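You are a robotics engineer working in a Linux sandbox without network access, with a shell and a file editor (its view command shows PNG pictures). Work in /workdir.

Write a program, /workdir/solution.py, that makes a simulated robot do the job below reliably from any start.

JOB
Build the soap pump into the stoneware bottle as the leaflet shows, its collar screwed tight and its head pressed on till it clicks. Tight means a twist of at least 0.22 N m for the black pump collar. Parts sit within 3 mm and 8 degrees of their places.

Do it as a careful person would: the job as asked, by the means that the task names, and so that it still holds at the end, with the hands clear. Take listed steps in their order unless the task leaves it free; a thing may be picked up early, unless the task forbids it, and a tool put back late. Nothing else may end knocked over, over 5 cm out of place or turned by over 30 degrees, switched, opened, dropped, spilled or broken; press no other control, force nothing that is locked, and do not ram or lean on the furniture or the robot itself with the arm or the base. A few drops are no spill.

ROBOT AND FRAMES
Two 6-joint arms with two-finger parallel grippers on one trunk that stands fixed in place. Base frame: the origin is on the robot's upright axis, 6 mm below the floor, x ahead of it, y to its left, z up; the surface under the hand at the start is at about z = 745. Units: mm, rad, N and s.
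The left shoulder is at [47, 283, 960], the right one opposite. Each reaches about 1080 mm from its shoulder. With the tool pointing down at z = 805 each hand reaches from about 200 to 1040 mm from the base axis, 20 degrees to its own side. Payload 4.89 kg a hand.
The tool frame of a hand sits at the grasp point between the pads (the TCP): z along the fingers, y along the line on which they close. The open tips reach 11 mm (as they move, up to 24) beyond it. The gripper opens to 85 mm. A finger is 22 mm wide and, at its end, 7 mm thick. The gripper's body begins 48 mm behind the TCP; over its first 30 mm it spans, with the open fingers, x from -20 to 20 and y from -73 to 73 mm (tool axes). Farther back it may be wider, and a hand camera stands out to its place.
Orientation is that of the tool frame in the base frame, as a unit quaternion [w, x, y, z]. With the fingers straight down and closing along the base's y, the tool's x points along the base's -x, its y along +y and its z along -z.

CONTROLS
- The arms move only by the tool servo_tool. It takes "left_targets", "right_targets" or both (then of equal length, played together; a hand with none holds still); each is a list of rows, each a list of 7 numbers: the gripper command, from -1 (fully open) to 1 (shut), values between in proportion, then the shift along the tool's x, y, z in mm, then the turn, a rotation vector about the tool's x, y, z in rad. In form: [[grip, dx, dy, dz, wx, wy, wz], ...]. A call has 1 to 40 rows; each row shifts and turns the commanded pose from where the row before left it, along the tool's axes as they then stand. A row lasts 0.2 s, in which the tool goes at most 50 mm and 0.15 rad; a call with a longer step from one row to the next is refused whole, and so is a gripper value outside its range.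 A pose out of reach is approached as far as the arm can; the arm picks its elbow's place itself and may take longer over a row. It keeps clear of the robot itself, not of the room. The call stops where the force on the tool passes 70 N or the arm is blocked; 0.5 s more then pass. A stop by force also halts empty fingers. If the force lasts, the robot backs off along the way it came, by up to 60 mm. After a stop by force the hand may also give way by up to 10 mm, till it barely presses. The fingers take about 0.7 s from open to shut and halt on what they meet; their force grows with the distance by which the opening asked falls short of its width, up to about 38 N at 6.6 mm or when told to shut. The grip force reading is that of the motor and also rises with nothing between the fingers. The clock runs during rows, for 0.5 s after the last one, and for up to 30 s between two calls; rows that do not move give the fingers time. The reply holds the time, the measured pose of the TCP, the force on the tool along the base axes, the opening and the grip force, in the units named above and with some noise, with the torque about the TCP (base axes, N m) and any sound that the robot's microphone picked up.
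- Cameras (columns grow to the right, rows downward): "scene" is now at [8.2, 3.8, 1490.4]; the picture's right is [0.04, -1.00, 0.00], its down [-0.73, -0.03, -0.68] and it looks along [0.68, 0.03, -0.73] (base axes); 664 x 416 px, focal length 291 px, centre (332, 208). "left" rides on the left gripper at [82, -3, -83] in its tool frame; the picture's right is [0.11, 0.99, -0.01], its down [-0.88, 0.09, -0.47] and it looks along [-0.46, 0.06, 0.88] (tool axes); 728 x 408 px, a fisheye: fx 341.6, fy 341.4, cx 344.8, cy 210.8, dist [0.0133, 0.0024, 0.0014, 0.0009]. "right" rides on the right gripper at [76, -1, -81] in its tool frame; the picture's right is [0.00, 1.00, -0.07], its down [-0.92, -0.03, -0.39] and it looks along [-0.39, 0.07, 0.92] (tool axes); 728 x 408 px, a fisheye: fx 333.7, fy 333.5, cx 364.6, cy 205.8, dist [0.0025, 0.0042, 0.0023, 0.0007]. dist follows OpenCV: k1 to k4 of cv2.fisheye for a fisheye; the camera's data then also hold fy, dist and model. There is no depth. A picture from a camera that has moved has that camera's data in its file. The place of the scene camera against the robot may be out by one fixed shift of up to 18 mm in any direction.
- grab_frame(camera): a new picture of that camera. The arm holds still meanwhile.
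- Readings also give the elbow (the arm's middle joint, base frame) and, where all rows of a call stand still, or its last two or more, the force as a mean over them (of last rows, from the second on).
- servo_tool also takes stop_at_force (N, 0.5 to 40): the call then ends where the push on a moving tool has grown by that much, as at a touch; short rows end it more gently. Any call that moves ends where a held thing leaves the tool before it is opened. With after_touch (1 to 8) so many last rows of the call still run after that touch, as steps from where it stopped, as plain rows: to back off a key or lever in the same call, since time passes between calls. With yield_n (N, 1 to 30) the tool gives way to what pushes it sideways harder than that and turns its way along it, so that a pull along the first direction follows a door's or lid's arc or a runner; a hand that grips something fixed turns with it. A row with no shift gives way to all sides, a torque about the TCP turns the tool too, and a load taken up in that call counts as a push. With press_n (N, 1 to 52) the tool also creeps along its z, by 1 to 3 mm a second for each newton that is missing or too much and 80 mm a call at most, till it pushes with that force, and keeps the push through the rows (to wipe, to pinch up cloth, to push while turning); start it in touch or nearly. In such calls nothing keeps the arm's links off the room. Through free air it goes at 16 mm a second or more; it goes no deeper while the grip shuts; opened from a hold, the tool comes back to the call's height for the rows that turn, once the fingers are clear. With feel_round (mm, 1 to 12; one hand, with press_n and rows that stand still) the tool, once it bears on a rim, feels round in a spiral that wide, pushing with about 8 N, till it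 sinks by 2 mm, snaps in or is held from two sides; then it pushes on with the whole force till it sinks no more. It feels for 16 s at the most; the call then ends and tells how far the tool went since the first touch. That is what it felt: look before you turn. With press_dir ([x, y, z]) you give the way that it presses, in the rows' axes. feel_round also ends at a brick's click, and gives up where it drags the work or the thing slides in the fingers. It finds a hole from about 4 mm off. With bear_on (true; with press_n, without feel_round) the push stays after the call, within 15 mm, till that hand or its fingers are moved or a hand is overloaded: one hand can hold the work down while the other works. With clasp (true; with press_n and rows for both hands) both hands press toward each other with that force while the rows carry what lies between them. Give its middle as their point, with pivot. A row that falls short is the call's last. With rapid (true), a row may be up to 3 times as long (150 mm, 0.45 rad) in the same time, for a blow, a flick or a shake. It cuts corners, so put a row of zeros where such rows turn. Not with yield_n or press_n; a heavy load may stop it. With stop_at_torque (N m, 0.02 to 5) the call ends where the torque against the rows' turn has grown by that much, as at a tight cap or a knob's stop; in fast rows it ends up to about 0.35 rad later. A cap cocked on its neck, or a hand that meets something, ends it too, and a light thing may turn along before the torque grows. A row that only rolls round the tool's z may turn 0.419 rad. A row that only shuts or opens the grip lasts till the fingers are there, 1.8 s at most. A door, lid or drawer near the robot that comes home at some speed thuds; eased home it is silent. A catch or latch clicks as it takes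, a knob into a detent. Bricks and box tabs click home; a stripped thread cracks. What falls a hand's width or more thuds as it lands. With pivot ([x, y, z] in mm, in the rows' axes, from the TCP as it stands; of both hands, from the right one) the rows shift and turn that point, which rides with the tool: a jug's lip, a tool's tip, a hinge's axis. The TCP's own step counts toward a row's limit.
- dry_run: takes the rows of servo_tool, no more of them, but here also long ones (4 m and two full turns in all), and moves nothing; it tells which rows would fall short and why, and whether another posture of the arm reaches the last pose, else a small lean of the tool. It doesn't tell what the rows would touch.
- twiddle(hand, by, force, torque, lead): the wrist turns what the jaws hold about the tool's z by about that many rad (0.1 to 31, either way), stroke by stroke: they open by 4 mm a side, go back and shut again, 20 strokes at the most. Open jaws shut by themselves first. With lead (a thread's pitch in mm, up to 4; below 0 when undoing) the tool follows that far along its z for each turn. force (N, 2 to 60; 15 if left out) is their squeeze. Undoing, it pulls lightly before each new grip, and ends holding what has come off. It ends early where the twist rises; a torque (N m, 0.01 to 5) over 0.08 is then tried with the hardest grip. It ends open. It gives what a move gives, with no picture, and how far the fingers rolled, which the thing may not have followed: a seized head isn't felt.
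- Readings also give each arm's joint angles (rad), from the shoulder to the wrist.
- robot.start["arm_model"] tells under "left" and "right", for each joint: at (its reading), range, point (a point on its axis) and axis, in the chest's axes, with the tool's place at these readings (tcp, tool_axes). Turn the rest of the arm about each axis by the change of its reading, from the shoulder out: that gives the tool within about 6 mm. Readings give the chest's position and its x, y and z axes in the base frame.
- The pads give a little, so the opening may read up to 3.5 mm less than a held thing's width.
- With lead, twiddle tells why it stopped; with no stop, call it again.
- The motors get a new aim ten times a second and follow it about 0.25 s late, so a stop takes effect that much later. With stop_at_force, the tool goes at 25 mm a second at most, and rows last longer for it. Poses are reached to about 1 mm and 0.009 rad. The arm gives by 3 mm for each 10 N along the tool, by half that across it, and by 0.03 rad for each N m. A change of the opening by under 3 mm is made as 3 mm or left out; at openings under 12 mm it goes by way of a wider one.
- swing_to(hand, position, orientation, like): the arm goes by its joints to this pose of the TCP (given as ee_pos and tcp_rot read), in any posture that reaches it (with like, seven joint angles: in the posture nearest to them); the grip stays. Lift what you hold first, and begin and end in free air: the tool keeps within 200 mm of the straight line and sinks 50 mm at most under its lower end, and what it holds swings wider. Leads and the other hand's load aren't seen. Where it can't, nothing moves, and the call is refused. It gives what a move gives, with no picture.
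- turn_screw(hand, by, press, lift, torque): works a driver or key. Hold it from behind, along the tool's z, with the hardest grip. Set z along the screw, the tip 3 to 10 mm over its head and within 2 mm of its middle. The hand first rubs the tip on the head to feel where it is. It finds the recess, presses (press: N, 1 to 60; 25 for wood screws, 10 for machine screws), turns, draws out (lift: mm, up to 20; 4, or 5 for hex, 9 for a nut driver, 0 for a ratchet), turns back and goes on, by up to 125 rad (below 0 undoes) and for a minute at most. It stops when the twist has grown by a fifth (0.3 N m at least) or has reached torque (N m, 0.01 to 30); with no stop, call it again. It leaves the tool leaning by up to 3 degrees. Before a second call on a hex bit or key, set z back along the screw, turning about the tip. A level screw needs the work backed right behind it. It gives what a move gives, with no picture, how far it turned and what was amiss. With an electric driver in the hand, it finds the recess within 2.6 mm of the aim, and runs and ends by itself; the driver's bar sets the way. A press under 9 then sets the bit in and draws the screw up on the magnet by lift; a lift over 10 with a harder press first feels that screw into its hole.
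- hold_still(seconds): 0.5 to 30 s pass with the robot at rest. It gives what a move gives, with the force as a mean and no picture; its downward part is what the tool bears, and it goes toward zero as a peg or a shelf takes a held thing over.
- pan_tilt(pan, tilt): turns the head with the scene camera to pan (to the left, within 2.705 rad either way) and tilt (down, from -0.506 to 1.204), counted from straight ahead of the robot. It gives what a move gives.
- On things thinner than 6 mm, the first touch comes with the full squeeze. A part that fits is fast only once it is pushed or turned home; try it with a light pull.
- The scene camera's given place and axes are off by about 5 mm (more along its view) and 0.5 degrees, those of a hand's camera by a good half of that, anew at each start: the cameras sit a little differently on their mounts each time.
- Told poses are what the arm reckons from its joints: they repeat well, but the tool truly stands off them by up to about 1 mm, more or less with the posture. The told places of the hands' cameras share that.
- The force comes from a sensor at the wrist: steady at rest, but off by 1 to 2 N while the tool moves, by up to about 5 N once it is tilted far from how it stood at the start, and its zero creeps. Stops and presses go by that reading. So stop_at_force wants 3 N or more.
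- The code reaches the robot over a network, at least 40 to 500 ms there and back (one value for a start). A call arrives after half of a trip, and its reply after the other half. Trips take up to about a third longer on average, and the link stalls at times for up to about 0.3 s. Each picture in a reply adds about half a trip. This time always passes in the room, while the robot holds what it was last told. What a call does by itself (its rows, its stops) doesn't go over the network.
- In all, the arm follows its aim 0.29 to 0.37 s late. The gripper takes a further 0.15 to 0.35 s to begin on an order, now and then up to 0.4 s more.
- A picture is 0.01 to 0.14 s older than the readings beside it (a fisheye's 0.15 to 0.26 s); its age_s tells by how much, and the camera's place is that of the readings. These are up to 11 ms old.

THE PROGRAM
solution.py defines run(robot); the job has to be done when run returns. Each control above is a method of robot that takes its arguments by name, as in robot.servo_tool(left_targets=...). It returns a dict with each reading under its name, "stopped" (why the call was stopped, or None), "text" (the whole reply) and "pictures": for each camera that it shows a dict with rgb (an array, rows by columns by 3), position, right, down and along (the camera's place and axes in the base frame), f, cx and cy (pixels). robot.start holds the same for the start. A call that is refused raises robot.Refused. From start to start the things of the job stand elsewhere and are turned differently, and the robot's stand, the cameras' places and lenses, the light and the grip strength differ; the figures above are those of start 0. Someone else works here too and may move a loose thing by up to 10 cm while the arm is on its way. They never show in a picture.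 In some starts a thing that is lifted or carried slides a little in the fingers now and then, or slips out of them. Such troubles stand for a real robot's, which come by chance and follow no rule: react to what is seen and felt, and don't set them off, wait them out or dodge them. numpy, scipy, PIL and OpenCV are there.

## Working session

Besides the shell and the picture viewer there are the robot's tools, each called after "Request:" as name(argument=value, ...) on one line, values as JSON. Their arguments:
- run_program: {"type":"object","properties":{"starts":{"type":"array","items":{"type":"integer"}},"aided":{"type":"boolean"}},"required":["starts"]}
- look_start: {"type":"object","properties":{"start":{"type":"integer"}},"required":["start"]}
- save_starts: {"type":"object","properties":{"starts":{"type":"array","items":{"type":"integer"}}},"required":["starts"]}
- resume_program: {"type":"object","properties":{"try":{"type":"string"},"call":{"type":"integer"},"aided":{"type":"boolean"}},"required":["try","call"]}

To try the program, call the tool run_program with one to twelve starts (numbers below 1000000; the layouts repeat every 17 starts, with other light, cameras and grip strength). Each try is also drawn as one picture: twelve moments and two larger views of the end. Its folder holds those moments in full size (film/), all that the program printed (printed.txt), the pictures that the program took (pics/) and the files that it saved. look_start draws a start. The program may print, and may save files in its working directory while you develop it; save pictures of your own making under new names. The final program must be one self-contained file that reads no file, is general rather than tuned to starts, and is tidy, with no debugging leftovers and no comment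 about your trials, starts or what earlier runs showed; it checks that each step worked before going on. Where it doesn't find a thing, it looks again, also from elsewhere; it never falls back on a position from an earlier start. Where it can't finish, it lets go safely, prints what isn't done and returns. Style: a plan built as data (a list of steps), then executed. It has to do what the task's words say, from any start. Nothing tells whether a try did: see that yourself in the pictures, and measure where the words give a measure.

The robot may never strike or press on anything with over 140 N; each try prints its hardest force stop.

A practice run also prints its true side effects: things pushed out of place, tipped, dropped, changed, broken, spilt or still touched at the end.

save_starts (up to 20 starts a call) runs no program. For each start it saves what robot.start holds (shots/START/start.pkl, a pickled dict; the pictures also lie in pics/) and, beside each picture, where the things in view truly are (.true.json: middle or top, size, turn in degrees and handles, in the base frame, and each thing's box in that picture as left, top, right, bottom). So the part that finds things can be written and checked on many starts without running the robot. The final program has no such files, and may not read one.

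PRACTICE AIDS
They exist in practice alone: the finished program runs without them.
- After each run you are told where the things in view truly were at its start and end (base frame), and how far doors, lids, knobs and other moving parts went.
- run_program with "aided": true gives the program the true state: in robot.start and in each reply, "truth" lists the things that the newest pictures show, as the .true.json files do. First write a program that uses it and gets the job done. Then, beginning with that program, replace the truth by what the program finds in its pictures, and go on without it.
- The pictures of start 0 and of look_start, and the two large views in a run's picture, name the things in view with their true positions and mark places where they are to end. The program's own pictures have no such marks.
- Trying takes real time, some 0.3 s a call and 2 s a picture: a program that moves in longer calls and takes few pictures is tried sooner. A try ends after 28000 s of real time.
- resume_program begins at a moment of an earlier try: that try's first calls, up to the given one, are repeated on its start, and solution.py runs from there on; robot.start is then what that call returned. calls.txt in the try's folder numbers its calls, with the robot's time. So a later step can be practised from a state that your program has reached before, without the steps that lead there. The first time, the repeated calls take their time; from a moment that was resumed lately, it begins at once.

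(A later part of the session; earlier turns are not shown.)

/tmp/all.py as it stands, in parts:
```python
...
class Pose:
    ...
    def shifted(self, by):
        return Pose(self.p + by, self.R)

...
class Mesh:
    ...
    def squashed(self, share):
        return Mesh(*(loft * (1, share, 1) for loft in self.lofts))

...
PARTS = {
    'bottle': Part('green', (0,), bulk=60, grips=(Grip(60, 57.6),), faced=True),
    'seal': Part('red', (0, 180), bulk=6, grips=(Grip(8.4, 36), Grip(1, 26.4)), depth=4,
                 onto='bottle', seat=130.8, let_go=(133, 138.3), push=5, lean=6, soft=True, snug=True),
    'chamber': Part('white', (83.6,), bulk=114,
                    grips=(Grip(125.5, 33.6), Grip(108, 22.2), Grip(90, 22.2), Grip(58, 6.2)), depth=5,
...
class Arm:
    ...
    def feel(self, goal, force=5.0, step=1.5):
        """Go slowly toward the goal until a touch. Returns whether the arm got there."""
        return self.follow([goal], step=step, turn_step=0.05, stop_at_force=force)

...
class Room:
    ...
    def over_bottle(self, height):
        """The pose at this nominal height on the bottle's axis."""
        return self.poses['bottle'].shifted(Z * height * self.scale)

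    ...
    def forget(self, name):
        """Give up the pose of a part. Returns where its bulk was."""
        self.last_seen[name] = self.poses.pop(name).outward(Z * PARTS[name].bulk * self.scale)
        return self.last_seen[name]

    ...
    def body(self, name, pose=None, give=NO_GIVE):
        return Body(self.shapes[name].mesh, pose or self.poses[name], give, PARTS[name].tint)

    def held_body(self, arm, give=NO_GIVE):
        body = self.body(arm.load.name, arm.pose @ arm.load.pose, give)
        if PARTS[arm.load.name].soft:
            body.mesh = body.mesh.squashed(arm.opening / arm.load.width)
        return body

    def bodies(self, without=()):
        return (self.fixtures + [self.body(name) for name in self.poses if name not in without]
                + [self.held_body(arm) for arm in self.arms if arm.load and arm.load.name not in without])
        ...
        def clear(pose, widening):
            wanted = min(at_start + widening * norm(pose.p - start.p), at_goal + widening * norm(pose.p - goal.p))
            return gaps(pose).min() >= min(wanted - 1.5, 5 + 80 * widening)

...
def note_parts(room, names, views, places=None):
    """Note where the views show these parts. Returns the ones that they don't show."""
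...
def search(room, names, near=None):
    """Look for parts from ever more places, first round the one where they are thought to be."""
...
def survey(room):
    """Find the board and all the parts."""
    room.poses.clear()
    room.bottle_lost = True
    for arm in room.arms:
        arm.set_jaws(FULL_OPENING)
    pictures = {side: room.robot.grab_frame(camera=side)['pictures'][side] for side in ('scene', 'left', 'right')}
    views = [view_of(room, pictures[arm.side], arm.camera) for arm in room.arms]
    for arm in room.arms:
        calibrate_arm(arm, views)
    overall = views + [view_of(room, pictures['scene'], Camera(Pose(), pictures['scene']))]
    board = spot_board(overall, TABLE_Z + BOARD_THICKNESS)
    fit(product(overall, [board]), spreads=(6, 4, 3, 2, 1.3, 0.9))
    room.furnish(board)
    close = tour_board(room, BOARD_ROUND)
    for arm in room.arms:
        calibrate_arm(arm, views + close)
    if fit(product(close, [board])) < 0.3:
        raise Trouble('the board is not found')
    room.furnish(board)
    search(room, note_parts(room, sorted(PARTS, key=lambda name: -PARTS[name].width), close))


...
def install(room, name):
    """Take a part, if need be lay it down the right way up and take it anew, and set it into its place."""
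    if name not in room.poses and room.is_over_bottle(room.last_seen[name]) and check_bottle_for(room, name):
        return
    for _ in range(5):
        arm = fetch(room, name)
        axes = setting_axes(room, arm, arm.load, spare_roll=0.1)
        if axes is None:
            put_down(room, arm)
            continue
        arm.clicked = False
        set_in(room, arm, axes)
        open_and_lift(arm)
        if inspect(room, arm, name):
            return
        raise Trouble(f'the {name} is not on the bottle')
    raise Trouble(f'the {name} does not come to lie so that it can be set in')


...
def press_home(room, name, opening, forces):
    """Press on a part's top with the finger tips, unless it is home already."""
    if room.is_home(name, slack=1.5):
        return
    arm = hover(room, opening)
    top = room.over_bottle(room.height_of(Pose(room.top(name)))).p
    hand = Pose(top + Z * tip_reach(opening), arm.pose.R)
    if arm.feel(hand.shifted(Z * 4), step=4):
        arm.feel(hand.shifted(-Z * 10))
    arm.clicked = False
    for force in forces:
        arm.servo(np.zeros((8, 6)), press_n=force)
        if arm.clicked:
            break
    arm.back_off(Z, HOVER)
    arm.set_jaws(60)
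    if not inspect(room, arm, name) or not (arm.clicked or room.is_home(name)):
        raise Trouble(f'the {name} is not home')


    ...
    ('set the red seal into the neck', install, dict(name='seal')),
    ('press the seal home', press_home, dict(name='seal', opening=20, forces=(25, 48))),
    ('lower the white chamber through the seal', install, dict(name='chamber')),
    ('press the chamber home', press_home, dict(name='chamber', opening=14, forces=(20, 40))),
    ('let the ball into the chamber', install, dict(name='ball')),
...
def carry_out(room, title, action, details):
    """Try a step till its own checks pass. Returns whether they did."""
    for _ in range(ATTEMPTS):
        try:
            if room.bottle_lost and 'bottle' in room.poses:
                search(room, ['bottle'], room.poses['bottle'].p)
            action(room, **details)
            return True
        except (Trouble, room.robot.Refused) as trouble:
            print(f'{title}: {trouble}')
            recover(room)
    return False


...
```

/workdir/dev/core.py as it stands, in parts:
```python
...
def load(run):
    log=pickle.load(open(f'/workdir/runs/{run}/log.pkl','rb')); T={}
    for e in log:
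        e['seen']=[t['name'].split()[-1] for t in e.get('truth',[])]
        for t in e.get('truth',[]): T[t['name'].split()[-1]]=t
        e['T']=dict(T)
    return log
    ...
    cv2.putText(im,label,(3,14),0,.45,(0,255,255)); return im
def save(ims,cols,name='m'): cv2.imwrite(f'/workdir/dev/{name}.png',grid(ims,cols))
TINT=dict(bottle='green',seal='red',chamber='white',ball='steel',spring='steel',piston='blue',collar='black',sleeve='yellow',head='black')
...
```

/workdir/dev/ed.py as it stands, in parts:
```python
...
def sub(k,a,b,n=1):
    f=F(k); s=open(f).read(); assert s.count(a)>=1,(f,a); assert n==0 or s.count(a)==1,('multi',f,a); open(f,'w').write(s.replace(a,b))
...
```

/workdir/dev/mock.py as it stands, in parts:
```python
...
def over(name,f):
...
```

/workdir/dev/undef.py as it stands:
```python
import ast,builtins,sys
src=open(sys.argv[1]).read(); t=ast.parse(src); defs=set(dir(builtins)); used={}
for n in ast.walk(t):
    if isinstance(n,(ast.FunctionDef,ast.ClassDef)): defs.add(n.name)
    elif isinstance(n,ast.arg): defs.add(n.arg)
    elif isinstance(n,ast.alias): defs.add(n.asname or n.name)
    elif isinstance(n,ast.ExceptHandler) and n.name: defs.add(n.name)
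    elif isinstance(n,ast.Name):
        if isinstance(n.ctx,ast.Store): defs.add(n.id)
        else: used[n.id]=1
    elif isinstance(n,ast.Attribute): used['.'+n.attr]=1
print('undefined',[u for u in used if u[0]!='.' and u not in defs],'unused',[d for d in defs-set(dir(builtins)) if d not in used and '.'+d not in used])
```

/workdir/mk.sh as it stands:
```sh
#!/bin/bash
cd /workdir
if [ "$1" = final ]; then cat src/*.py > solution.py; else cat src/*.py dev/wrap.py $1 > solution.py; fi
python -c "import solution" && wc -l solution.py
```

```bash
cd /workdir && cat dev/mock.py dev/wrap.py dev/drop.py dev/ed.py dev/p.sh dev/s.sh
```

```text
# smoke test: kinematic robot, perception run for real but overruled; usage: mock.py [fault rate] [seed]
import os; os.environ['OMP_NUM_THREADS']='1'
import sys,pickle,inspect as I; sys.path.insert(0,'/workdir'); os.chdir('/tmp')
import solution as S, numpy as np, cv2
from solution import Pose,Rotation,Z,norm
rate=float(sys.argv[1]) if sys.argv[1:] else 0; rng=np.random.default_rng(int(sys.argv[2]) if sys.argv[2:] else 0)
log=pickle.load(open('/workdir/runs/025_start5/log2.pkl','rb'))
def pic(e): return dict(e['pic'],rgb=cv2.imdecode(e['pic']['rgb'],1))
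def callers(): return {f.function:f.frame.f_locals for f in I.stack(0)}
class R:
    class Refused(Exception): pass
    def __init__(s):
        s.start=pickle.load(open('/workdir/shots/5/start.pkl','rb')); s.r=dict(s.start,stopped=None); s.n=0; s.turn=0
    def pose(s,k): w,x,y,z=s.r[k+'_tcp_rot']; return Pose(s.r[k+'_ee_pos'],Rotation.from_quat([x,y,z,w]).as_matrix())
    def hold_still(s,seconds): return dict(s.r)
    def grab_frame(s,camera):
        s.n+=1
        if s.n<=9: return dict(s.r,pictures={camera:pic(log[s.n-1])})
        if camera=='scene': return dict(s.r,pictures={camera:pic(log[0])})
        a=S.D.room.arms[camera=='right']; c=s.pose(camera)@a.camera.told_mount
        return dict(s.r,pictures={camera:dict(pic(log[1+(camera=='right')]),position=c.p,right=c.x,down=c.y,along=c.z)})
    def servo_tool(s,**kw):
        C=callers(); stop=None; text=''
        for k in ('left','right'):
            rows=kw.get(k+'_targets')
            if not rows: continue
            assert 1<=len(rows)<=40; p=s.pose(k)
            for r in rows:
                assert norm(np.array(r[1:4]))<=50 and (norm(np.array(r[4:]))<=.15 or abs(r[6])<=.419 and not any(r[1:6])) and -1<=r[0]<=1,r; p=p.nudged(r[1:])
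            x,y,z,w=Rotation.from_matrix(p.R).as_quat(); s.r[k+'_tcp_rot']=[w,x,y,z]; s.r[k+'_ee_pos']=p.p
            o=(1-rows[-1][0])*42.5
            if o>0: s.r[k+'_width']=o; s.r[k+'_wrist_torque']=[0,0,0]
            elif 'set_jaws' in C: s.r[k+'_width']=C['take']['hold'].width if 'take' in C else 56 if 'steady_bottle' in C else 43.4 if 'screw_collar' in C else 29 if 'turn_nozzle' in C else 0
            elif 'travel' in C and rng.random()<rate: s.r[k+'_width']=0; stop='stopped in row 1: the held thing left the tool'
            if 'screw_stroke' in C: s.turn+=sum(r[6] for r in rows); s.r[k+'_wrist_torque']=[0,0,.7*(s.turn>17)]
            if 'stop_at_force' in kw and rng.random()<rate/3: stop='stopped in row 1: force'
            if kw.get('press_n',0)>30: text='heard: snap'
        return dict(s.r,stopped=stop,text=text)
rb=R()
def over(name,f):
    real=getattr(S,name); seen=set()
    def g(*a,**k):
        if rb.n<=9: return real(*a,**k)
        key=str([x for x in a if isinstance(x,str)])+str(len(S.D.room.built))
        if key not in seen:
            seen.add(key); m=S.D.room; keep=dict(m.poses); held=[b.load and b.load.pose for b in m.arms]
            real(*a,**k); m.poses.clear(); m.poses.update(keep)
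            for b,h in zip(m.arms,held):
                if h: b.load.pose=h
        return f(*a,**k)
    setattr(S,name,g)
def fake_spot(room,name,views,*a):
    if name=='bottle': return room.poses[name]
    if rng.random()<rate: return None
    part=S.PARTS[name]; Rm=S.turn(Z*rng.uniform(0,7))@S.turn(S.X*S.DEG*(rng.choice(part.rests) if rng.random()<.5 else part.rests[0])); b=Z*part.bulk
    return Pose(room.board.outward([-90,-110,0])-Rm@b-Z*((room.shapes[name].points-b)@Rm.T)[:,2].min(),Rm)
over('spot',fake_spot); over('track',lambda *a:rng.random()>rate); over('track_bottle',lambda *a:rng.random()>rate/8); over('track_load',lambda *a:.5)
def fake_on(room,name,views):
    C=callers(); up=0 if 'press_home' in C or 'turn_nozzle' in C or rb.turn>17 and name!='head' else 5
    return None if rng.random()<rate/3 else room.over_bottle(S.PARTS[name].seat+up).nudged([0,0,0,0,0,.2*(rate>0 and 'turn_nozzle' not in C)])
over('spot_on_bottle',fake_on); over('light_in_bore',lambda *a:(.3,.2))
S.run(rb)

# ================= dev wrapper
import pickle, time as _time, traceback, functools
np.set_printoptions(precision=1, suppress=True, linewidth=200)
class D: pass
D.log=[]; D.T={}; D.lines=[]; D.stack=[]; D.room=None; D.calls=0; D.t0=_time.time(); D.t=0
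def dsay(*a): D.lines.append('%4d %4.0f %4.0f '%(D.calls,D.t,_time.time()-D.t0)+'  '*len(D.stack)+' '.join(str(x) for x in a))
def dfmt(v):
    if isinstance(v,(float,np.floating)): return '%.2f'%v
    if isinstance(v,Arm): return v.side
    if isinstance(v,Pose): return 'P%s tilt %.1f az %.0f'%(v.p,min(angle_between(v.z,Z),angle_between(v.z,-Z))/DEG,azimuth(v.x)/DEG)
    if isinstance(v,(tuple,list)): return '('+' '.join(dfmt(x) for x in v[:9])+')' if len(v)<10 else '[%d]'%len(v)
    if isinstance(v,(Room,View,Body)) or np.ndim(v)==2: return ''
    if isinstance(v,Hold): return '%s w%.0f lean %.0f pad %s'%(v.name,v.width,angle_between(v.pose.z,-Z)/DEG,v.pose.outward(v.pinch)-Z*tip_reach(v.width))
    return str(v)
class Spy:
    def __init__(s,r): s._r=r; s.start=r.start; s.Refused=r.Refused
    def __getattr__(s,k):
        f=getattr(s._r,k)
        def g(**kw):
            r=f(**kw); D.calls+=1; D.t=r.get('t',D.t)
            for t in r.get('truth',[]) if k=='grab_frame' else []: D.T[t['name'].split()[-1]]=t
            if r.get('stopped'): dsay('STOP',re.sub('the force on the tool changed.*','force',r['stopped'][15:]).split(';')[0][:90],[(a.side,a.pose.p) for a in D.room.arms if a.load] if 'left the' in r['stopped'] else '')
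            for l in r['text'].split('\n'):
                if 'heard' in l: dsay('SOUND',l)
            if k=='grab_frame':
                m=D.room; pic=dict(r['pictures'][kw['camera']]); pic['rgb']=cv2.imencode('.png',np.asarray(pic['rgb']))[1]
                D.log.append(dict(tag='/'.join(D.stack),side=kw['camera'],pic=pic,truth=r.get('truth',[]),call=D.calls,
                    hands={b.side:(b.pose.p,b.pose.R,b.opening) for b in m.arms},
                    cams={b.side:[(c.p,c.R) for c in (b.camera.told_mount,b.camera.mount)] for b in m.arms},
                    loads={b.side:(b.load.name,b.load.pose.p,b.load.pose.R) for b in m.arms if b.load},
                    poses={n:(p.p,p.R) for n,p in m.poses.items()},built=list(m.built),
                    board=(m.board.p,m.board.R,m.scale) if hasattr(m,'board') else None))
            return r
        return g
def derr(n,pose=None):
    m=D.room; pose=pose or m.poses.get(n)
    if pose is None: return ''
    s=''
    if 'bottle' in m.poses and n!='bottle' and norm((pose.p-m.poses['bottle'].p)[:2])<25:
        s='rel %s h %.1f tilt %.1f '%((pose.p-m.poses['bottle'].p)[:2],m.height_of(pose),angle_between(pose.z,Z)/DEG)
        if n=='head': s+='yaw %.1f '%(wrap(azimuth(pose.x)-azimuth(m.poses['bottle'].x))/DEG)
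    if n in D.T:
        t=D.T[n]; s+='| err %s tilt %.0f/%d'%(m.body(n,pose).middle-t['centre'],angle_between(pose.z,Z)/DEG,t['tilt'])
        if PARTS[n].faced: s+=' yaw %.1f'%(wrap(azimuth(pose.x)-(t['yaw']-90)*DEG)/DEG)
    return s
def dheld(a): return derr(a.load.name,a.pose@a.load.pose) if a.load else ''
EXTRA=dict(spot=lambda a,r:derr(a[1],r) if r else '', track=lambda a,r:derr(a[1]), track_bottle=lambda a,r:'%s %.1f '%(D.room.poses['bottle'].p,azimuth(D.room.poses['bottle'].x)/DEG)+derr('bottle'),
    track_load=lambda a,r:'inhand %s '%a[1].load.pose.p+dheld(a[1]), spot_on_bottle=lambda a,r:derr(a[1],r) if r else '', lower_in=lambda a,r:dheld(a[1]).split('|')[0]+str(a[1].force),
    take=lambda a,r:'opening %.1f'%a[1].opening, screw_stroke=lambda a,r:'%s %s %.2f roll %.1f'%(a[0].pose.p,a[0].force,a[0].torque[2],a[0].roll(a[0].pose)))
def dwrap(name,nest):
    f=globals()[name]
    @functools.wraps(f)
    def g(*a,**k):
        head=name+' '+' '.join(x for x in (dfmt(x) for x in [*a,*k.values()] if not (isinstance(x,list) and x and isinstance(x[0],(View,Body)))) if x)
        if nest: dsay(head); D.stack.append(' '.join(head.split()[:2]) if nest>1 else name)
        try: r=f(*a,**k)
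        finally:
            if nest: D.stack.pop()
        if not nest or name in EXTRA: dsay(head,'#%d'%(len(D.log)-1),'->',dfmt(r),'m%.2f'%D.m,EXTRA[name](a,r) if name in EXTRA else '')
        return r
    globals()[name]=g
D.m=0
_match=match
def match(*a,**k):
    r=_match(*a,**k); D.m=r.max(); return r
for n in 'survey turn_nozzle install press_home screw_collar clear_hands'.split(): dwrap(n,2)
for n in 'search fetch take set_in inspect put_down steady_bottle lower_in'.split(): dwrap(n,1)
for n in 'spot try_at track track_bottle track_load spot_on_bottle light_in_bore screw_stroke calibrate'.split(): dwrap(n,0)
PLAN=[(t,globals()[a.__name__],d) for t,a,d in PLAN]
_init=Room.__init__
def _i(s,r): D.room=s; _init(s,r)
Room.__init__=_i
_print=print
def print(*a): (D.__dict__.get("n",0)<3 or "one" in a[0][:9] or "built" in a[0]) and _print(" ".join(a)[-90:] if "Not done" not in a[0] else a[0][:50]); D.n=D.__dict__.get("n",0)+1; dsay('PRINT',*a)
_run=run
def run(robot):
    t0=_time.time()
    try: _run(Spy(robot))
    except Exception: dsay(traceback.format_exc()); print("CRASH",traceback.format_exc()[-120:])
    finally:
        _print('calls',D.calls,'pics',len(D.log),'t %.0f real %.0f cpu %.0f'%(D.t,_time.time()-t0,_time.process_time()))
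        pickle.dump(D.log,open('log2.pkl','wb')); open('trace.txt','w').write('\n'.join(D.lines)+'\n')

# ================= dev: let each part fall once, to practise the recovery
_take=take; D.dropped=set(); ATTEMPTS=7
def take(room,arm,hold):
    _take(room,arm,hold); n=hold.name
    rng=np.random.default_rng(int(room.board.p[0]*1000)+len(D.dropped))
    if n in D.dropped: return
    D.dropped.add(n)
    if rng.random()>dict(ball=.3,chamber=.5).get(n,.85): return
    p=arm.pose.shifted(Z*rng.uniform(0,35)); p=spun(p,p.p,turn(heading(rng.uniform(0,7))*rng.uniform(0.1,.6)))
    if room.gauge(arm,60)(p).min()>5: arm.follow([p],step=8)
    arm.load=None; arm.set_jaws(hold.width+12); arm.rest()
    raise Trouble('dev drop '+n)
_inspect=inspect
def inspect(room,arm,name):
    r=_inspect(room,arm,name)
    if name=='chamber' and r and room.is_home(name): light_in_bore(room,look_into_chamber(room,hover(room,60)))
    return r
_p2=print
def print(*a): dsay('PRINT',*a) if 'dev drop' in a[0] else _p2(*a)
import glob
def F(k): return glob.glob('/workdir/src/%s_*.py'%k)[0] if len(k)==1 else k
def sub(k,a,b,n=1):
    f=F(k); s=open(f).read(); assert s.count(a)>=1,(f,a); assert n==0 or s.count(a)==1,('multi',f,a); open(f,'w').write(s.replace(a,b))
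def between(k,a,b,new):
    f=F(k); s=open(f).read(); i=s.index(a); j=s.index(b,i+1) if b else len(s); open(f,'w').write(s[:i]+new+s[j:])
#!/bin/bash
# p.sh RUN : troubles per start
for d in /workdir/runs/$1_*; do echo -n "${d##*start}: "; grep PRINT $d/trace.txt | sed 's/.*PRINT //; s/^[^:]*: //; s/dev drop /v/; s/from close by, what looked like/CLOSE/; s/ has slipped.*/ SLIP/; s/the fingers did not get hold of/NOHOLD/; s/the //g' | cut -c1-48 | uniq -c | sed 's/^ *1 //; s/^ *//' | tr '\n' '|'; echo; done
#!/bin/bash
# s.sh START from-pattern nlines [width] [exclude]
sed -n "/$2/,\$p" /workdir/runs/*_start$1/trace.txt | grep -v ' \(fetch\|set_in\|inspect\|clear_hands\) \|lower_in [a-z]* \[[^#]*$\|take [^#]*$\|calibrate' | grep -v "${5:-zzzz}" | sed 's/  */ /g; s/^ *[0-9]* [0-9]* [0-9]* //; s/PRINT [^:]*:/!!/; s/\[ /[/g; s/\. /.0 /g' | cut -c1-${4:-125} | head -$3
```

```bash
cd /workdir && cat > /tmp/e1.py <<'EOF'
import sys; sys.path.insert(0,'/workdir/dev')
from ed import *
sub('e','''            body.mesh = body.mesh.squashed(arm.opening / arm.load.width)
        return body
''','''            body.mesh = body.mesh.squashed(arm.opening / arm.load.width)
        if body.tint == 'white':        # it stands out from the board, but not from the room
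            body.tint = None
        return body
''')
sub('h','''    if arm.feel(hand.shifted(Z * 4), step=4):
        arm.feel(hand.shifted(-Z * 10))
    arm.clicked = False
''','''    arm.clicked = False
    arm.feel(hand.shifted(Z * 4), step=4)
    arm.feel(hand.shifted(-Z * 15), forces[0] - 8)
''')
sub('i','forces=(25, 48)','forces=(22, 31, 40, 48)')
sub('i','forces=(20, 40)','forces=(22, 31, 40)')
sub('h','''    """Find the board and all the parts."""
    room.poses.clear()
    room.bottle_lost = True
''','''    """Find the board, the bottle and the parts that lie ready."""
    names = [name for name in sorted(PARTS, key=lambda name: -PARTS[name].width)
             if name not in room.built and (name in room.poses or name not in room.last_seen)]
    for name in room.poses.keys() - {'bottle', *room.built}:
        room.forget(name)
    room.bottle_lost = True
''')
sub('h','''    search(room, note_parts(room, sorted(PARTS, key=lambda name: -PARTS[name].width), close))
''','''    search(room, [name for name in note_parts(room, names, close) if name not in room.last_seen])
''')
sub('i','''            if room.bottle_lost and 'bottle' in room.poses:
                search(room, ['bottle'], room.poses['bottle'].p)
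''','''            if room.bottle_lost and action is not survey:
                survey(room)
''')
sub('/workdir/dev/mock.py',"over('light_in_bore',lambda *a:(.3,.2))","over('spot_in_chamber',lambda room,name,v:None if rng.random()<rate/3 else room.over_bottle(S.PARTS[name].seat)); S.sound_ground=lambda *a:0.")
sub('/workdir/dev/mock.py',"        s.n+=1\n","        if camera=='scene' and s.n>=9: s.n=0\n        s.n+=1\n")
EOF
python /tmp/e1.py; cat src/*.py > /tmp/all.py; python dev/undef.py /tmp/all.py; ./mk.sh; (time python dev/mock.py) 2>&1 | tail; cat dev/t32.py; grep -n -B8 -A3 "70 N" runs/028_start122/trace.txt | cut -c1-200 | head -30; nproc
```

```text
undefined [] unused ['__matmul__', '_', '__init__']
1984 solution.py
The pump is built.
calls 444 pics 86 t 0 real 36 cpu 37

real	0m36.783s
user	0m36.490s
sys	0m0.268s
# first look at each held part, as logged and with a made-up slide; error of the foot against the truth, relative to the bottle
from core import *
import core
names=sys.argv[1].split(','); variant=sys.argv[2]; R={}; rng=np.random.default_rng(0)
exec(sys.argv[3] if sys.argv[3:] else '')
if variant=='none':
    hb=Room.held_body
    Room.held_body=lambda s,a,give=NO_GIVE: replace(hb(s,a,give),tint=None)
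for run in sorted(glob.glob('../runs/02[78]_*')):
    log=None; fresh=False; cnt={}
    for l in open(run+'/trace.txt'):
        if ' take ' in l: fresh=True
        if 'track_load' in l and fresh:
            fresh=False; log=log or load2(run.split('/')[-1]); i=int(re.search(r'#(\d+)',l)[1]); n=list(log[i]['loads'].values())[0][0]
            cnt[n]=cnt.get(n,0)+1
            if n not in names or cnt[n]>2 or n not in log[i]['seen']+log[i-1]['seen']: continue
            for slide in (0,1):
                room=room_of(log[i]); vs=[view2(room,log[k]) for k in (i-1,i)]; arm=[a for a in room.arms if a.load][0]; h=arm.load
                if slide: h.pose=spun(h.pose,h.pose.outward(h.pinch),turn(Y*rng.uniform(-7,7)*DEG)).shifted(rng.uniform(-4,4,3)*(1,0,1))
                track_bottle(room,vs); sc=track_load(room,arm,vs); T=log[i]['T']
                e=(room.held_body(arm).middle-T[n]['centre'])-(room.body('bottle').middle-T['bottle']['centre'])
                R.setdefault((n,slide),[]).append((norm(e[:2]),abs(e[2]),sc))
                if norm(e[:2])>2.5 or abs(e[2])>3.5: print('  ',run[-3:],i,n,slide,e,'%.2f'%sc)
for k,v in R.items(): v=np.array(v); print(variant,k,len(v),'xy',np.percentile(v[:,0],[50,90]),'z',np.percentile(v[:,1],[50,90]),'score',np.percentile(v[:,2],[0,10,50]))
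292- 405  715  782     lower_in right [0. 0. 0.]
293- 408  721  791       STOP 3 (right hand): force 
294- 409  722  793     lower_in right [0. 0. 0.] #109 -> True m0.56 rel [-0.  -0.3] h 136.0 tilt 0.2 [ 0.1  0.2 -0.9]
295- 411  726  798   inspect right seal
296- 415  729  801     track_bottle  #111 -> True m0.47 [807.5  -5.2 749.8] -177.7 | err [-1.6 -1.2 -1.2] tilt 0/0 yaw -0.7
297- 415  729  801     spot_on_bottle seal #111 -> P[807.5  -5.2 881.9] tilt 0.0 az -178 m0.66 rel [0. 0.] h 135.8 tilt 0.0 | err [-0.5 -1.2 -1.4] tilt 0/1
298- 415  729  801 press_home seal 20 (25 48)
299- 420  741  809   STOP 7 (right hand): force 
300: 421  743  817   STOP 8 (right hand): the force on the tool passed its limit at 70 N (the readings are from afte 
301- 424  750  830   inspect right seal
302- 428  753  833     track_bottle () #113 -> True m0.42 [807.9  -4.8 749.8] -177.8 | err [-1.2 -0.8 -1.2] tilt 0/0 yaw -0.8
303- 428  753  834     spot_on_bottle seal #113 -> P[807.9  -4.8 877. ] tilt 0.0 az -178 m0.66 rel [0. 0.] h 130.8 tilt 0.0 | err [-1.1 -1.8 -1.2] tilt 0/0
2
```

```bash
cd /workdir && (python dev/mock.py 0.12 1 2>&1 | tail -6; grep -c . /tmp/trace.txt; grep -A12 Traceback /tmp/trace.txt | tail -5; grep -c " survey" /tmp/trace.txt); (python dev/mock.py 0.15 2 2>&1 | tail -6;  grep -A22 Traceback /tmp/trace.txt | tail -5; grep -c " survey" /tmp/trace.txt); cd dev; (nohup sh -c 'python t32.py seal,piston,collar,sleeve,head tint; python t32.py seal,piston,collar,sleeve,head none' > /tmp/t32.out 2>&1 &)
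```

```text
let the ball into the chamber: the fingers did not get hold of the ball
set the head on, its nozzle over the label: the fingers did not get hold of the head
set the head on, its nozzle over the label: the head has slipped out of the fingers
The pump is built.
calls 765 pics 160 t 0 real 67 cpu 67
235
1
set the red seal into the neck: the seal has slipped out of the fingers
press the piston home: the piston is not home
set the black collar over the piston: the bottle is not where it was
The pump is built.
calls 909 pics 209 t 0 real 82 cpu 82
2
```

Request:
run_program(starts=[124,125,126,127,128,129,130,131,132,133,134,135], aided=true)

```text
start 124: the program ran to its end; ended at 763 s after 437 calls; force stops 0; side effects: none; picture: runs/033_start124/film.png
truly, at the start (base frame, mm): red neck seal middle [572.0, -138.0, 760.0], turned -76.0 degrees; white pump chamber middle [821.0, 79.0, 764.0], turned -64.0 degrees; steel valve ball middle [638.0, 110.0, 772.0], turned -98.0 degrees; pump spring middle [650.0, -202.0, 768.0], turned -143.0 degrees; blue piston middle [747.0, 139.0, 783.0], turned 43.0 degrees; yellow lock sleeve middle [505.0, -161.0, 754.0], turned 74.0 degrees; black pump collar middle [806.0, -159.0, 769.0], turned 84.0 degrees; black pump head middle [532.0, -297.0, 766.0], turned -174.0 degrees; stoneware bottle middle [642.0, -77.0, 822.0], turned -98.0 degrees; pump parts board middle [695.0, -84.0, 778.0], turned -98.0 degrees
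truly, at the end (base frame, mm): yellow lock sleeve middle [642.0, -77.0, 914.0], turned 130.0 degrees; black pump collar middle [641.0, -77.0, 892.0], turned -163.0 degrees; black pump head middle [625.0, -75.0, 934.0], turned -98.0 degrees; stoneware bottle middle [641.0, -77.0, 822.0], turned -98.0 degrees
The pump is built.
calls 437 pics 84 t 763 real 1512 cpu 50

start 125: the program ran to its end; ended at 982 s after 507 calls; force stops 0; side effects: none; picture: runs/033_start125/film.png
truly, at the start (base frame, mm): red neck seal middle [505.0, 26.0, 755.0], turned 117.0 degrees; white pump chamber middle [644.0, -2.0, 760.0], turned -48.0 degrees; steel valve ball middle [527.0, 204.0, 768.0], turned -88.0 degrees; pump spring middle [597.0, -152.0, 764.0], turned -163.0 degrees; blue piston middle [698.0, 157.0, 779.0], turned 130.0 degrees; yellow lock sleeve middle [441.0, -106.0, 749.0], turned 114.0 degrees; black pump collar middle [689.0, -174.0, 765.0], turned 152.0 degrees; black pump head middle [359.0, -140.0, 753.0], turned 51.0 degrees; stoneware bottle middle [565.0, 16.0, 819.0], turned -88.0 degrees; pump parts board middle [620.0, 18.0, 773.0], turned -88.0 degrees
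truly, at the end (base frame, mm): yellow lock sleeve middle [565.0, 14.0, 914.0], turned 124.0 degrees; black pump collar middle [564.0, 14.0, 891.0], turned -11.0 degrees; black pump head middle [548.0, 13.0, 934.0], turned -88.0 degrees; stoneware bottle middle [564.0, 14.0, 819.0], turned -86.0 degrees; pump parts board middle [620.0, 18.0, 773.0], turned -88.0 degrees
The pump is built.
calls 507 pics 100 t 982 real 1511 cpu 64

start 126: the program ran to its end; ended at 892 s after 487 calls; force stops 0; side effects: none; picture: runs/033_start126/film.png
truly, at the start (base frame, mm): red neck seal middle [806.0, 236.0, 747.0], turned -11.0 degrees; white pump chamber middle [935.0, 10.0, 752.0], turned -22.0 degrees; pump spring middle [775.0, 61.0, 755.0], turned 156.0 degrees; blue piston middle [826.0, 126.0, 769.0], turned 41.0 degrees; yellow lock sleeve middle [670.0, -325.0, 749.0], turned 129.0 degrees; black pump collar middle [864.0, -219.0, 756.0], turned -85.0 degrees; black pump head middle [665.0, -189.0, 753.0], turned -158.0 degrees; stoneware bottle middle [766.0, -50.0, 807.0], turned -103.0 degrees; pump parts board middle [816.0, -61.0, 764.0], turned -103.0 degrees
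truly, at the end (base frame, mm): yellow lock sleeve middle [768.0, -52.0, 897.0], turned -147.0 degrees; black pump collar middle [768.0, -52.0, 876.0], turned -20.0 degrees; black pump head middle [752.0, -48.0, 917.0], turned -103.0 degrees
slide the yellow sleeve onto the piston: the sleeve has slipped out of the fingers
The pump is built.
calls 487 pics 94 t 892 real 1609 cpu 49

start 127: the program ran to its end; ended at 876 s after 459 calls; force stops 0; side effects: none; picture: runs/033_start127/film.png
truly, at the start (base frame, mm): red neck seal middle [716.0, -4.0, 756.0], turned -47.0 degrees; white pump chamber middle [914.0, 35.0, 761.0], turned 14.0 degrees; pump spring middle [769.0, -180.0, 764.0], turned 88.0 degrees; blue piston middle [813.0, -131.0, 779.0], turned -30.0 degrees; yellow lock sleeve middle [680.0, -144.0, 758.0], turned -92.0 degrees; black pump collar middle [838.0, -51.0, 765.0], turned -71.0 degrees; black pump head middle [643.0, -272.0, 762.0], turned -138.0 degrees; stoneware bottle middle [759.0, -85.0, 817.0], turned -104.0 degrees
truly, at the end (base frame, mm): yellow lock sleeve middle [762.0, -83.0, 909.0], turned -35.0 degrees; black pump collar middle [762.0, -83.0, 887.0], turned 37.0 degrees; black pump head middle [746.0, -79.0, 929.0], turned -103.0 degrees
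set the black collar over the piston: the fingers did not get hold of the collar
The pump is built.
calls 459 pics 91 t 876 real 1596 cpu 57

start 128: the program ran to its end; ended at 1022 s after 536 calls; force stops 0; side effects: none; picture: runs/033_start128/film.png
truly, at the start (base frame, mm): red neck seal middle [602.0, 226.0, 748.0], turned -108.0 degrees; white pump chamber middle [802.0, 233.0, 753.0], turned -90.0 degrees; pump spring middle [822.0, 159.0, 757.0], turned -99.0 degrees; blue piston middle [875.0, -111.0, 771.0], turned -165.0 degrees; yellow lock sleeve middle [592.0, -99.0, 743.0], turned -66.0 degrees; black pump collar middle [798.0, 15.0, 758.0], turned 122.0 degrees; black pump head middle [673.0, -37.0, 755.0], turned -55.0 degrees; stoneware bottle middle [709.0, 37.0, 809.0], turned -77.0 degrees
truly, at the end (base frame, mm): yellow lock sleeve middle [710.0, 36.0, 899.0], turned -12.0 degrees; black pump collar middle [710.0, 36.0, 877.0], turned 85.0 degrees; black pump head middle [693.0, 32.0, 918.0], turned -77.0 degrees; stoneware bottle middle [710.0, 36.0, 809.0], turned -77.0 degrees
set the spring on the ball: the spring has slipped out of the fingers
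The pump is built.
calls 536 pics 105 t 1022 real 1678 cpu 57

start 129: the program ran to its end; ended at 1134 s after 614 calls; force stops 0; side effects: none; picture: runs/033_start129/film.png
truly, at the start (base frame, mm): red neck seal middle [589.0, 88.0, 746.0], turned -71.0 degrees; white pump chamber middle [778.0, 151.0, 760.0], turned 6.0 degrees; pump spring middle [897.0, 23.0, 764.0], turned 159.0 degrees; blue piston middle [842.0, 192.0, 778.0], turned -113.0 degrees; yellow lock sleeve middle [748.0, -169.0, 758.0], turned 40.0 degrees; black pump collar middle [846.0, -144.0, 765.0], turned 50.0 degrees; black pump head middle [696.0, 33.0, 762.0], turned -62.0 degrees; stoneware bottle middle [780.0, 8.0, 817.0], turned -76.0 degrees
truly, at the end (base frame, mm): yellow lock sleeve middle [781.0, 7.0, 908.0], turned 86.0 degrees; black pump collar middle [781.0, 7.0, 886.0], turned -88.0 degrees; black pump head middle [765.0, 3.0, 927.0], turned -76.0 degrees
set the red seal into the neck: the fingers did not get hold of the seal
set the spring on the ball: the spring has slipped out of the fingers
set the spring on the ball: the spring has slipped out of the fingers
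The pump is built.
calls 614 pics 124 t 1134 real 1781 cpu 65

start 130: the program ran to its end; ended at 805 s after 454 calls; force stops 0; side effects: none; picture: runs/033_start130/film.png
truly, at the start (base frame, mm): red neck seal middle [635.0, 43.0, 760.0], turned -85.0 degrees; white pump chamber middle [739.0, -43.0, 765.0], turned 167.0 degrees; steel valve ball middle [679.0, 166.0, 772.0], turned -100.0 degrees; pump spring middle [773.0, -68.0, 768.0], turned -72.0 degrees; blue piston middle [800.0, -186.0, 782.0], turned 68.0 degrees; yellow lock sleeve middle [554.0, -85.0, 754.0], turned -30.0 degrees; black pump collar middle [817.0, 59.0, 769.0], turned -103.0 degrees; black pump head middle [546.0, -172.0, 758.0], turned 53.0 degrees; stoneware bottle middle [675.0, -14.0, 820.0], turned -100.0 degrees; pump parts board middle [726.0, -23.0, 777.0], turned -100.0 degrees
truly, at the end (base frame, mm): yellow lock sleeve middle [676.0, -15.0, 909.0], turned 5.0 degrees; black pump collar middle [675.0, -16.0, 888.0], turned -35.0 degrees; black pump head middle [660.0, -13.0, 928.0], turned -100.0 degrees; stoneware bottle middle [675.0, -16.0, 820.0], turned -100.0 degrees
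The pump is built.
calls 454 pics 91 t 805 real 1544 cpu 55

start 131: the program ran to its end; ended at 895 s after 457 calls; force stops 0; side effects: none; picture: runs/033_start131/film.png
truly, at the start (base frame, mm): red neck seal middle [585.0, -180.0, 746.0], turned 48.0 degrees; white pump chamber middle [852.0, 80.0, 760.0], turned 19.0 degrees; steel valve ball middle [672.0, 183.0, 768.0], turned -76.0 degrees; pump spring middle [744.0, 131.0, 764.0], turned -25.0 degrees; blue piston middle [922.0, -139.0, 779.0], turned 82.0 degrees; yellow lock sleeve middle [787.0, -285.0, 758.0], turned -66.0 degrees; black pump collar middle [895.0, -80.0, 765.0], turned 165.0 degrees; black pump head middle [669.0, -39.0, 761.0], turned -101.0 degrees; stoneware bottle middle [747.0, 7.0, 818.0], turned -76.0 degrees
truly, at the end (base frame, mm): yellow lock sleeve middle [753.0, -3.0, 913.0], turned 1.0 degrees; black pump collar middle [752.0, -3.0, 890.0], turned -176.0 degrees; black pump head middle [736.0, -8.0, 933.0], turned -75.0 degrees; stoneware bottle middle [752.0, -3.0, 818.0], turned -75.0 degrees
The pump is built.
calls 457 pics 88 t 895 real 1551 cpu 51

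start 132: the program ran to its end; ended at 1330 s after 664 calls; force stops 0; side effects: none; picture: runs/033_start132/film.png
truly, at the start (base frame, mm): red neck seal middle [537.0, 135.0, 748.0], turned -80.0 degrees; white pump chamber middle [754.0, -193.0, 760.0], turned -159.0 degrees; steel valve ball middle [619.0, 48.0, 768.0], turned -85.0 degrees; pump spring middle [740.0, -275.0, 764.0], turned -39.0 degrees; blue piston middle [741.0, 53.0, 778.0], turned 42.0 degrees; yellow lock sleeve middle [557.0, -152.0, 750.0], turned -86.0 degrees; black pump collar middle [806.0, -133.0, 765.0], turned 30.0 degrees; black pump head middle [621.0, -302.0, 762.0], turned -15.0 degrees; stoneware bottle middle [661.0, -126.0, 815.0], turned -85.0 degrees; pump parts board middle [712.0, -122.0, 773.0], turned -85.0 degrees
truly, at the end (base frame, mm): yellow lock sleeve middle [661.0, -127.0, 903.0], turned -38.0 degrees; black pump collar middle [661.0, -128.0, 882.0], turned -99.0 degrees; black pump head middle [645.0, -128.0, 922.0], turned -86.0 degrees; stoneware bottle middle [661.0, -128.0, 815.0], turned -84.0 degrees
The pump is built.
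calls 664 pics 138 t 1330 real 2036 cpu 72

start 133: the program ran to its end; ended at 831 s after 478 calls; force stops 0; side effects: none; picture: runs/033_start133/film.png
truly, at the start (base frame, mm): red neck seal middle [575.0, 14.0, 755.0], turned -149.0 degrees; white pump chamber middle [676.0, 98.0, 760.0], turned -82.0 degrees; steel valve ball middle [578.0, 134.0, 767.0], turned -92.0 degrees; pump spring middle [729.0, -239.0, 763.0], turned 149.0 degrees; blue piston middle [704.0, -154.0, 777.0], turned -40.0 degrees; yellow lock sleeve middle [493.0, -68.0, 749.0], turned 133.0 degrees; black pump collar middle [722.0, 55.0, 764.0], turned 110.0 degrees; black pump head middle [547.0, -311.0, 761.0], turned -27.0 degrees; stoneware bottle middle [600.0, -47.0, 815.0], turned -92.0 degrees
truly, at the end (base frame, mm): yellow lock sleeve middle [601.0, -50.0, 905.0], turned -175.0 degrees; black pump collar middle [601.0, -50.0, 883.0], turned 20.0 degrees; black pump head middle [585.0, -50.0, 924.0], turned -93.0 degrees; stoneware bottle middle [601.0, -50.0, 815.0], turned -92.0 degrees
The pump is built.
calls 478 pics 91 t 831 real 1427 cpu 52

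start 134: the program ran to its end; ended at 927 s after 462 calls; force stops 0; side effects: none; picture: runs/033_start134/film.png
truly, at the start (base frame, mm): red neck seal middle [706.0, 56.0, 756.0], turned -57.0 degrees; white pump chamber middle [786.0, 166.0, 761.0], turned 76.0 degrees; steel valve ball middle [723.0, 170.0, 769.0], turned -80.0 degrees; pump spring middle [782.0, 122.0, 764.0], turned 44.0 degrees; blue piston middle [849.0, 3.0, 779.0], turned -84.0 degrees; yellow lock sleeve middle [779.0, -264.0, 759.0], turned 20.0 degrees; black pump collar middle [914.0, -189.0, 765.0], turned -76.0 degrees; black pump head middle [668.0, -20.0, 753.0], turned 167.0 degrees; stoneware bottle middle [784.0, -9.0, 819.0], turned -80.0 degrees
truly, at the end (base frame, mm): yellow lock sleeve middle [775.0, -4.0, 912.0], turned 77.0 degrees; black pump collar middle [775.0, -4.0, 889.0], turned -172.0 degrees; black pump head middle [759.0, -7.0, 933.0], turned -79.0 degrees
lower the white chamber through the seal: the chamber is not on the bottle
The pump is built.
calls 462 pics 94 t 927 real 1531 cpu 51

start 135: the program ran to its end; ended at 786 s after 451 calls; force stops 0; side effects: none; picture: runs/033_start135/film.png
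truly, at the start (base frame, mm): red neck seal middle [700.0, -94.0, 758.0], turned -120.0 degrees; white pump chamber middle [900.0, -14.0, 763.0], turned 78.0 degrees; pump spring middle [925.0, 152.0, 767.0], turned -3.0 degrees; blue piston middle [820.0, -67.0, 781.0], turned -33.0 degrees; yellow lock sleeve middle [583.0, -173.0, 752.0], turned 33.0 degrees; black pump collar middle [775.0, -167.0, 768.0], turned 165.0 degrees; black pump head middle [748.0, -243.0, 765.0], turned -110.0 degrees; stoneware bottle middle [787.0, -25.0, 819.0], turned -95.0 degrees
truly, at the end (base frame, mm): yellow lock sleeve middle [788.0, -25.0, 909.0], turned 86.0 degrees; black pump collar middle [788.0, -26.0, 887.0], turned 78.0 degrees; black pump head middle [772.0, -25.0, 928.0], turned -94.0 degrees
The pump is built.
calls 451 pics 84 t 786 real 1539 cpu 50
```

```bash
cd /workdir; cat /tmp/t32.out; for s in $(seq 124 135); do echo -n "$s: "; f=runs/033_start$s/trace.txt; grep SOUND $f | sed 's/.*heard: //' | cut -c1-10 | tr '\n' ' '; grep 'spot_on_bottle' $f | sed 's/.*spot_on_bottle //; s/#.* m0/ ./; s/rel.*h //; s/tilt.*//; s/  */ /g' | tr '\n' ' '; grep screw_stroke $f | tail -1 | sed 's/.*\] //'; done
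```

```text
   106 11 seal 0 [-0.2   4.5   0.24] 0.16
   106 11 seal 1 [-0.16  4.37  0.18] 0.17
   109 19 seal 0 [ 3.64  2.47 -0.56] 0.13
   109 19 seal 1 [-4.58  3.52 -3.27] 0.09
   109 30 seal 0 [-1.45  3.69  0.05] 0.28
   109 30 seal 1 [-1.66  3.8   0.16] 0.25
   122 53 seal 0 [  3.12   2.15 -40.68] 0.04
   122 53 seal 1 [  2.43   0.6  -40.89] 0.04
tint ('seal', 0) 27 xy [1.11 3.86] z [0.56 1.05] score [0.04 0.23 0.56]
tint ('seal', 1) 27 xy [0.99 3.16] z [0.54 1.07] score [0.04 0.22 0.54]
tint ('piston', 0) 14 xy [0.74 1.37] z [0.27 0.7 ] score [0.5  0.55 0.6 ]
tint ('piston', 1) 14 xy [0.74 1.48] z [0.28 0.72] score [0.5  0.53 0.6 ]
tint ('collar', 0) 13 xy [0.67 1.11] z [0.3  0.92] score [0.43 0.44 0.47]
tint ('collar', 1) 13 xy [0.67 1.09] z [0.3 0.9] score [0.42 0.44 0.46]
tint ('sleeve', 0) 13 xy [0.78 1.46] z [0.6  1.14] score [0.5  0.5  0.54]
tint ('sleeve', 1) 13 xy [0.76 1.47] z [0.59 1.16] score [0.46 0.51 0.54]
tint ('head', 0) 8 xy [0.87 0.97] z [1.1 2.5] score [0.54 0.55 0.59]
tint ('head', 1) 8 xy [0.87 1.12] z [1.09 2.5 ] score [0.56 0.56 0.59]
   100 11 seal 1 [ 2.14 -2.62  2.02] 0.33
   106 11 seal 0 [-0.09  4.17 -2.27] 0.25
   106 11 seal 1 [-0.42  5.21 -0.33] 0.25
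   109 19 seal 1 [ 1.62 -2.3  -0.99] 0.15
   109 30 seal 0 [-1.48  3.75  0.33] 0.41
   109 30 seal 1 [ 2.57 -2.62  1.66] 0.33
   122 53 seal 0 [ -1.09  -1.72 -48.26] 0.08
   122 53 seal 1 [  2.39   1.31 -39.95] 0.11
none ('seal', 0) 27 xy [1.   1.77] z [0.59 1.14] score [0.08 0.35 0.63]
none ('seal', 1) 27 xy [1.21 3.04] z [0.61 1.34] score [0.11 0.3  0.6 ]
none ('piston', 0) 14 xy [0.72 1.37] z [0.36 0.85] score [0.57 0.61 0.63]
none ('piston', 1) 14 xy [0.72 1.36] z [0.36 0.79] score [0.57 0.58 0.6 ]
none ('collar', 0) 13 xy [0.67 1.08] z [0.33 0.88] score [0.54 0.54 0.6 ]
none ('collar', 1) 13 xy [0.67 1.06] z [0.34 0.88] score [0.54 0.54 0.6 ]
none ('sleeve', 0) 13 xy [0.81 1.49] z [0.63 1.15] score [0.58 0.61 0.66]
none ('sleeve', 1) 13 xy [0.79 1.48] z [0.62 1.17] score [0.59 0.6  0.66]
none ('head', 0) 8 xy [0.87 0.99] z [1.09 2.49] score [0.59 0.61 0.63]
none ('head', 1) 8 xy [0.88 0.99] z [1.1  2.49] score [0.54 0.59 0.63]
124: snap seal ..63 136.4  seal ..67 130.8  chamber ..34 16.6  piston ..60 131.3  collar ..56 134.4  collar ..44 125.7  sleeve ..59 155.3  head ..66 177.5  head ..61 173.4  0.46 roll 0.2
125: snap seal ..64 135.5  seal ..62 129.2  chamber ..38 15.2  piston ..60 129.5  collar ..60 133.1  collar ..61 125.7  sleeve ..67 155.5  head ..65 178.9  head ..65 173.5  0.77 roll -1.8
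126: thud snap seal ..58 135.9  seal ..71 130.8  chamber ..46 16.6  piston ..48 130.8  collar ..56 134.8  collar ..48 125.7  sleeve ..65 155.3  head ..64 178.6  head ..61 173.1  0.66 roll 1.0
127: snap seal ..60 136.5  seal ..70 130.8  chamber ..37 16.6  piston ..65 130.6  collar ..58 134.2  collar ..44 125.7  sleeve ..65 154.9  head ..66 179.3  head ..67 172.8  0.66 roll -2.0
128: thud snap seal ..66 135.9  seal ..72 130.8  chamber ..46 16.6  piston ..63 131.4  collar ..55 135.4  collar ..52 125.7  sleeve ..62 155.3  head ..56 178.6  head ..58 172.0  0.56 roll 1.9
129: thud snap seal ..64 135.8  seal ..69 130.8  chamber ..28 14.0  chamber ..47 15.2  piston ..60 130.6  collar ..53 133.7  collar ..50 125.7  sleeve ..55 155.6  head ..60 178.1  head ..61 175.7  0.51 roll -2.3
130: snap seal ..61 136.3  seal ..65 130.8  chamber ..40 16.6  piston ..68 131.1  collar ..56 134.0  collar ..49 125.7  sleeve ..60 155.4  head ..66 178.9  head ..69 172.7  0.79 roll -1.1
131: snap seal ..66 136.0  seal ..70 130.8  chamber ..50 16.6  piston ..62 130.9  collar ..57 135.1  collar ..52 125.7  sleeve ..60 155.4  head ..59 178.2  head ..59 173.6  0.42 roll 1.2
132: snap seal ..65 137.0  seal ..72 130.8  chamber ..40 16.6  piston ..65 131.4  collar ..60 136.5  collar ..56 125.7  sleeve ..63 155.4  head ..71 178.8  head ..71 172.3  0.46 roll -1.8
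133: snap seal ..64 135.8  seal ..70 130.8  chamber ..28 16.6  piston ..58 130.5  collar ..56 137.0  collar ..50 127.4  sleeve ..58 156.9  head ..68 180.1  head ..66 175.9  0.62 roll 1.7
134: snap seal ..64 135.5  seal ..71 130.8  chamber ..24  chamber ..45 16.6  piston ..56 131.3  collar ..64 133.3  collar ..60 125.7  sleeve ..63 155.2  head ..62 178.1  head ..63 173.9  0.47 roll -2.2
135: snap seal ..65 134.9  seal ..68 130.8  chamber ..37 16.6  piston ..65 131.9  collar ..56 135.9  collar ..55 125.7  sleeve ..58 155.2  head ..65 178.7  head ..69 172.9  0.46 roll -2.2
```

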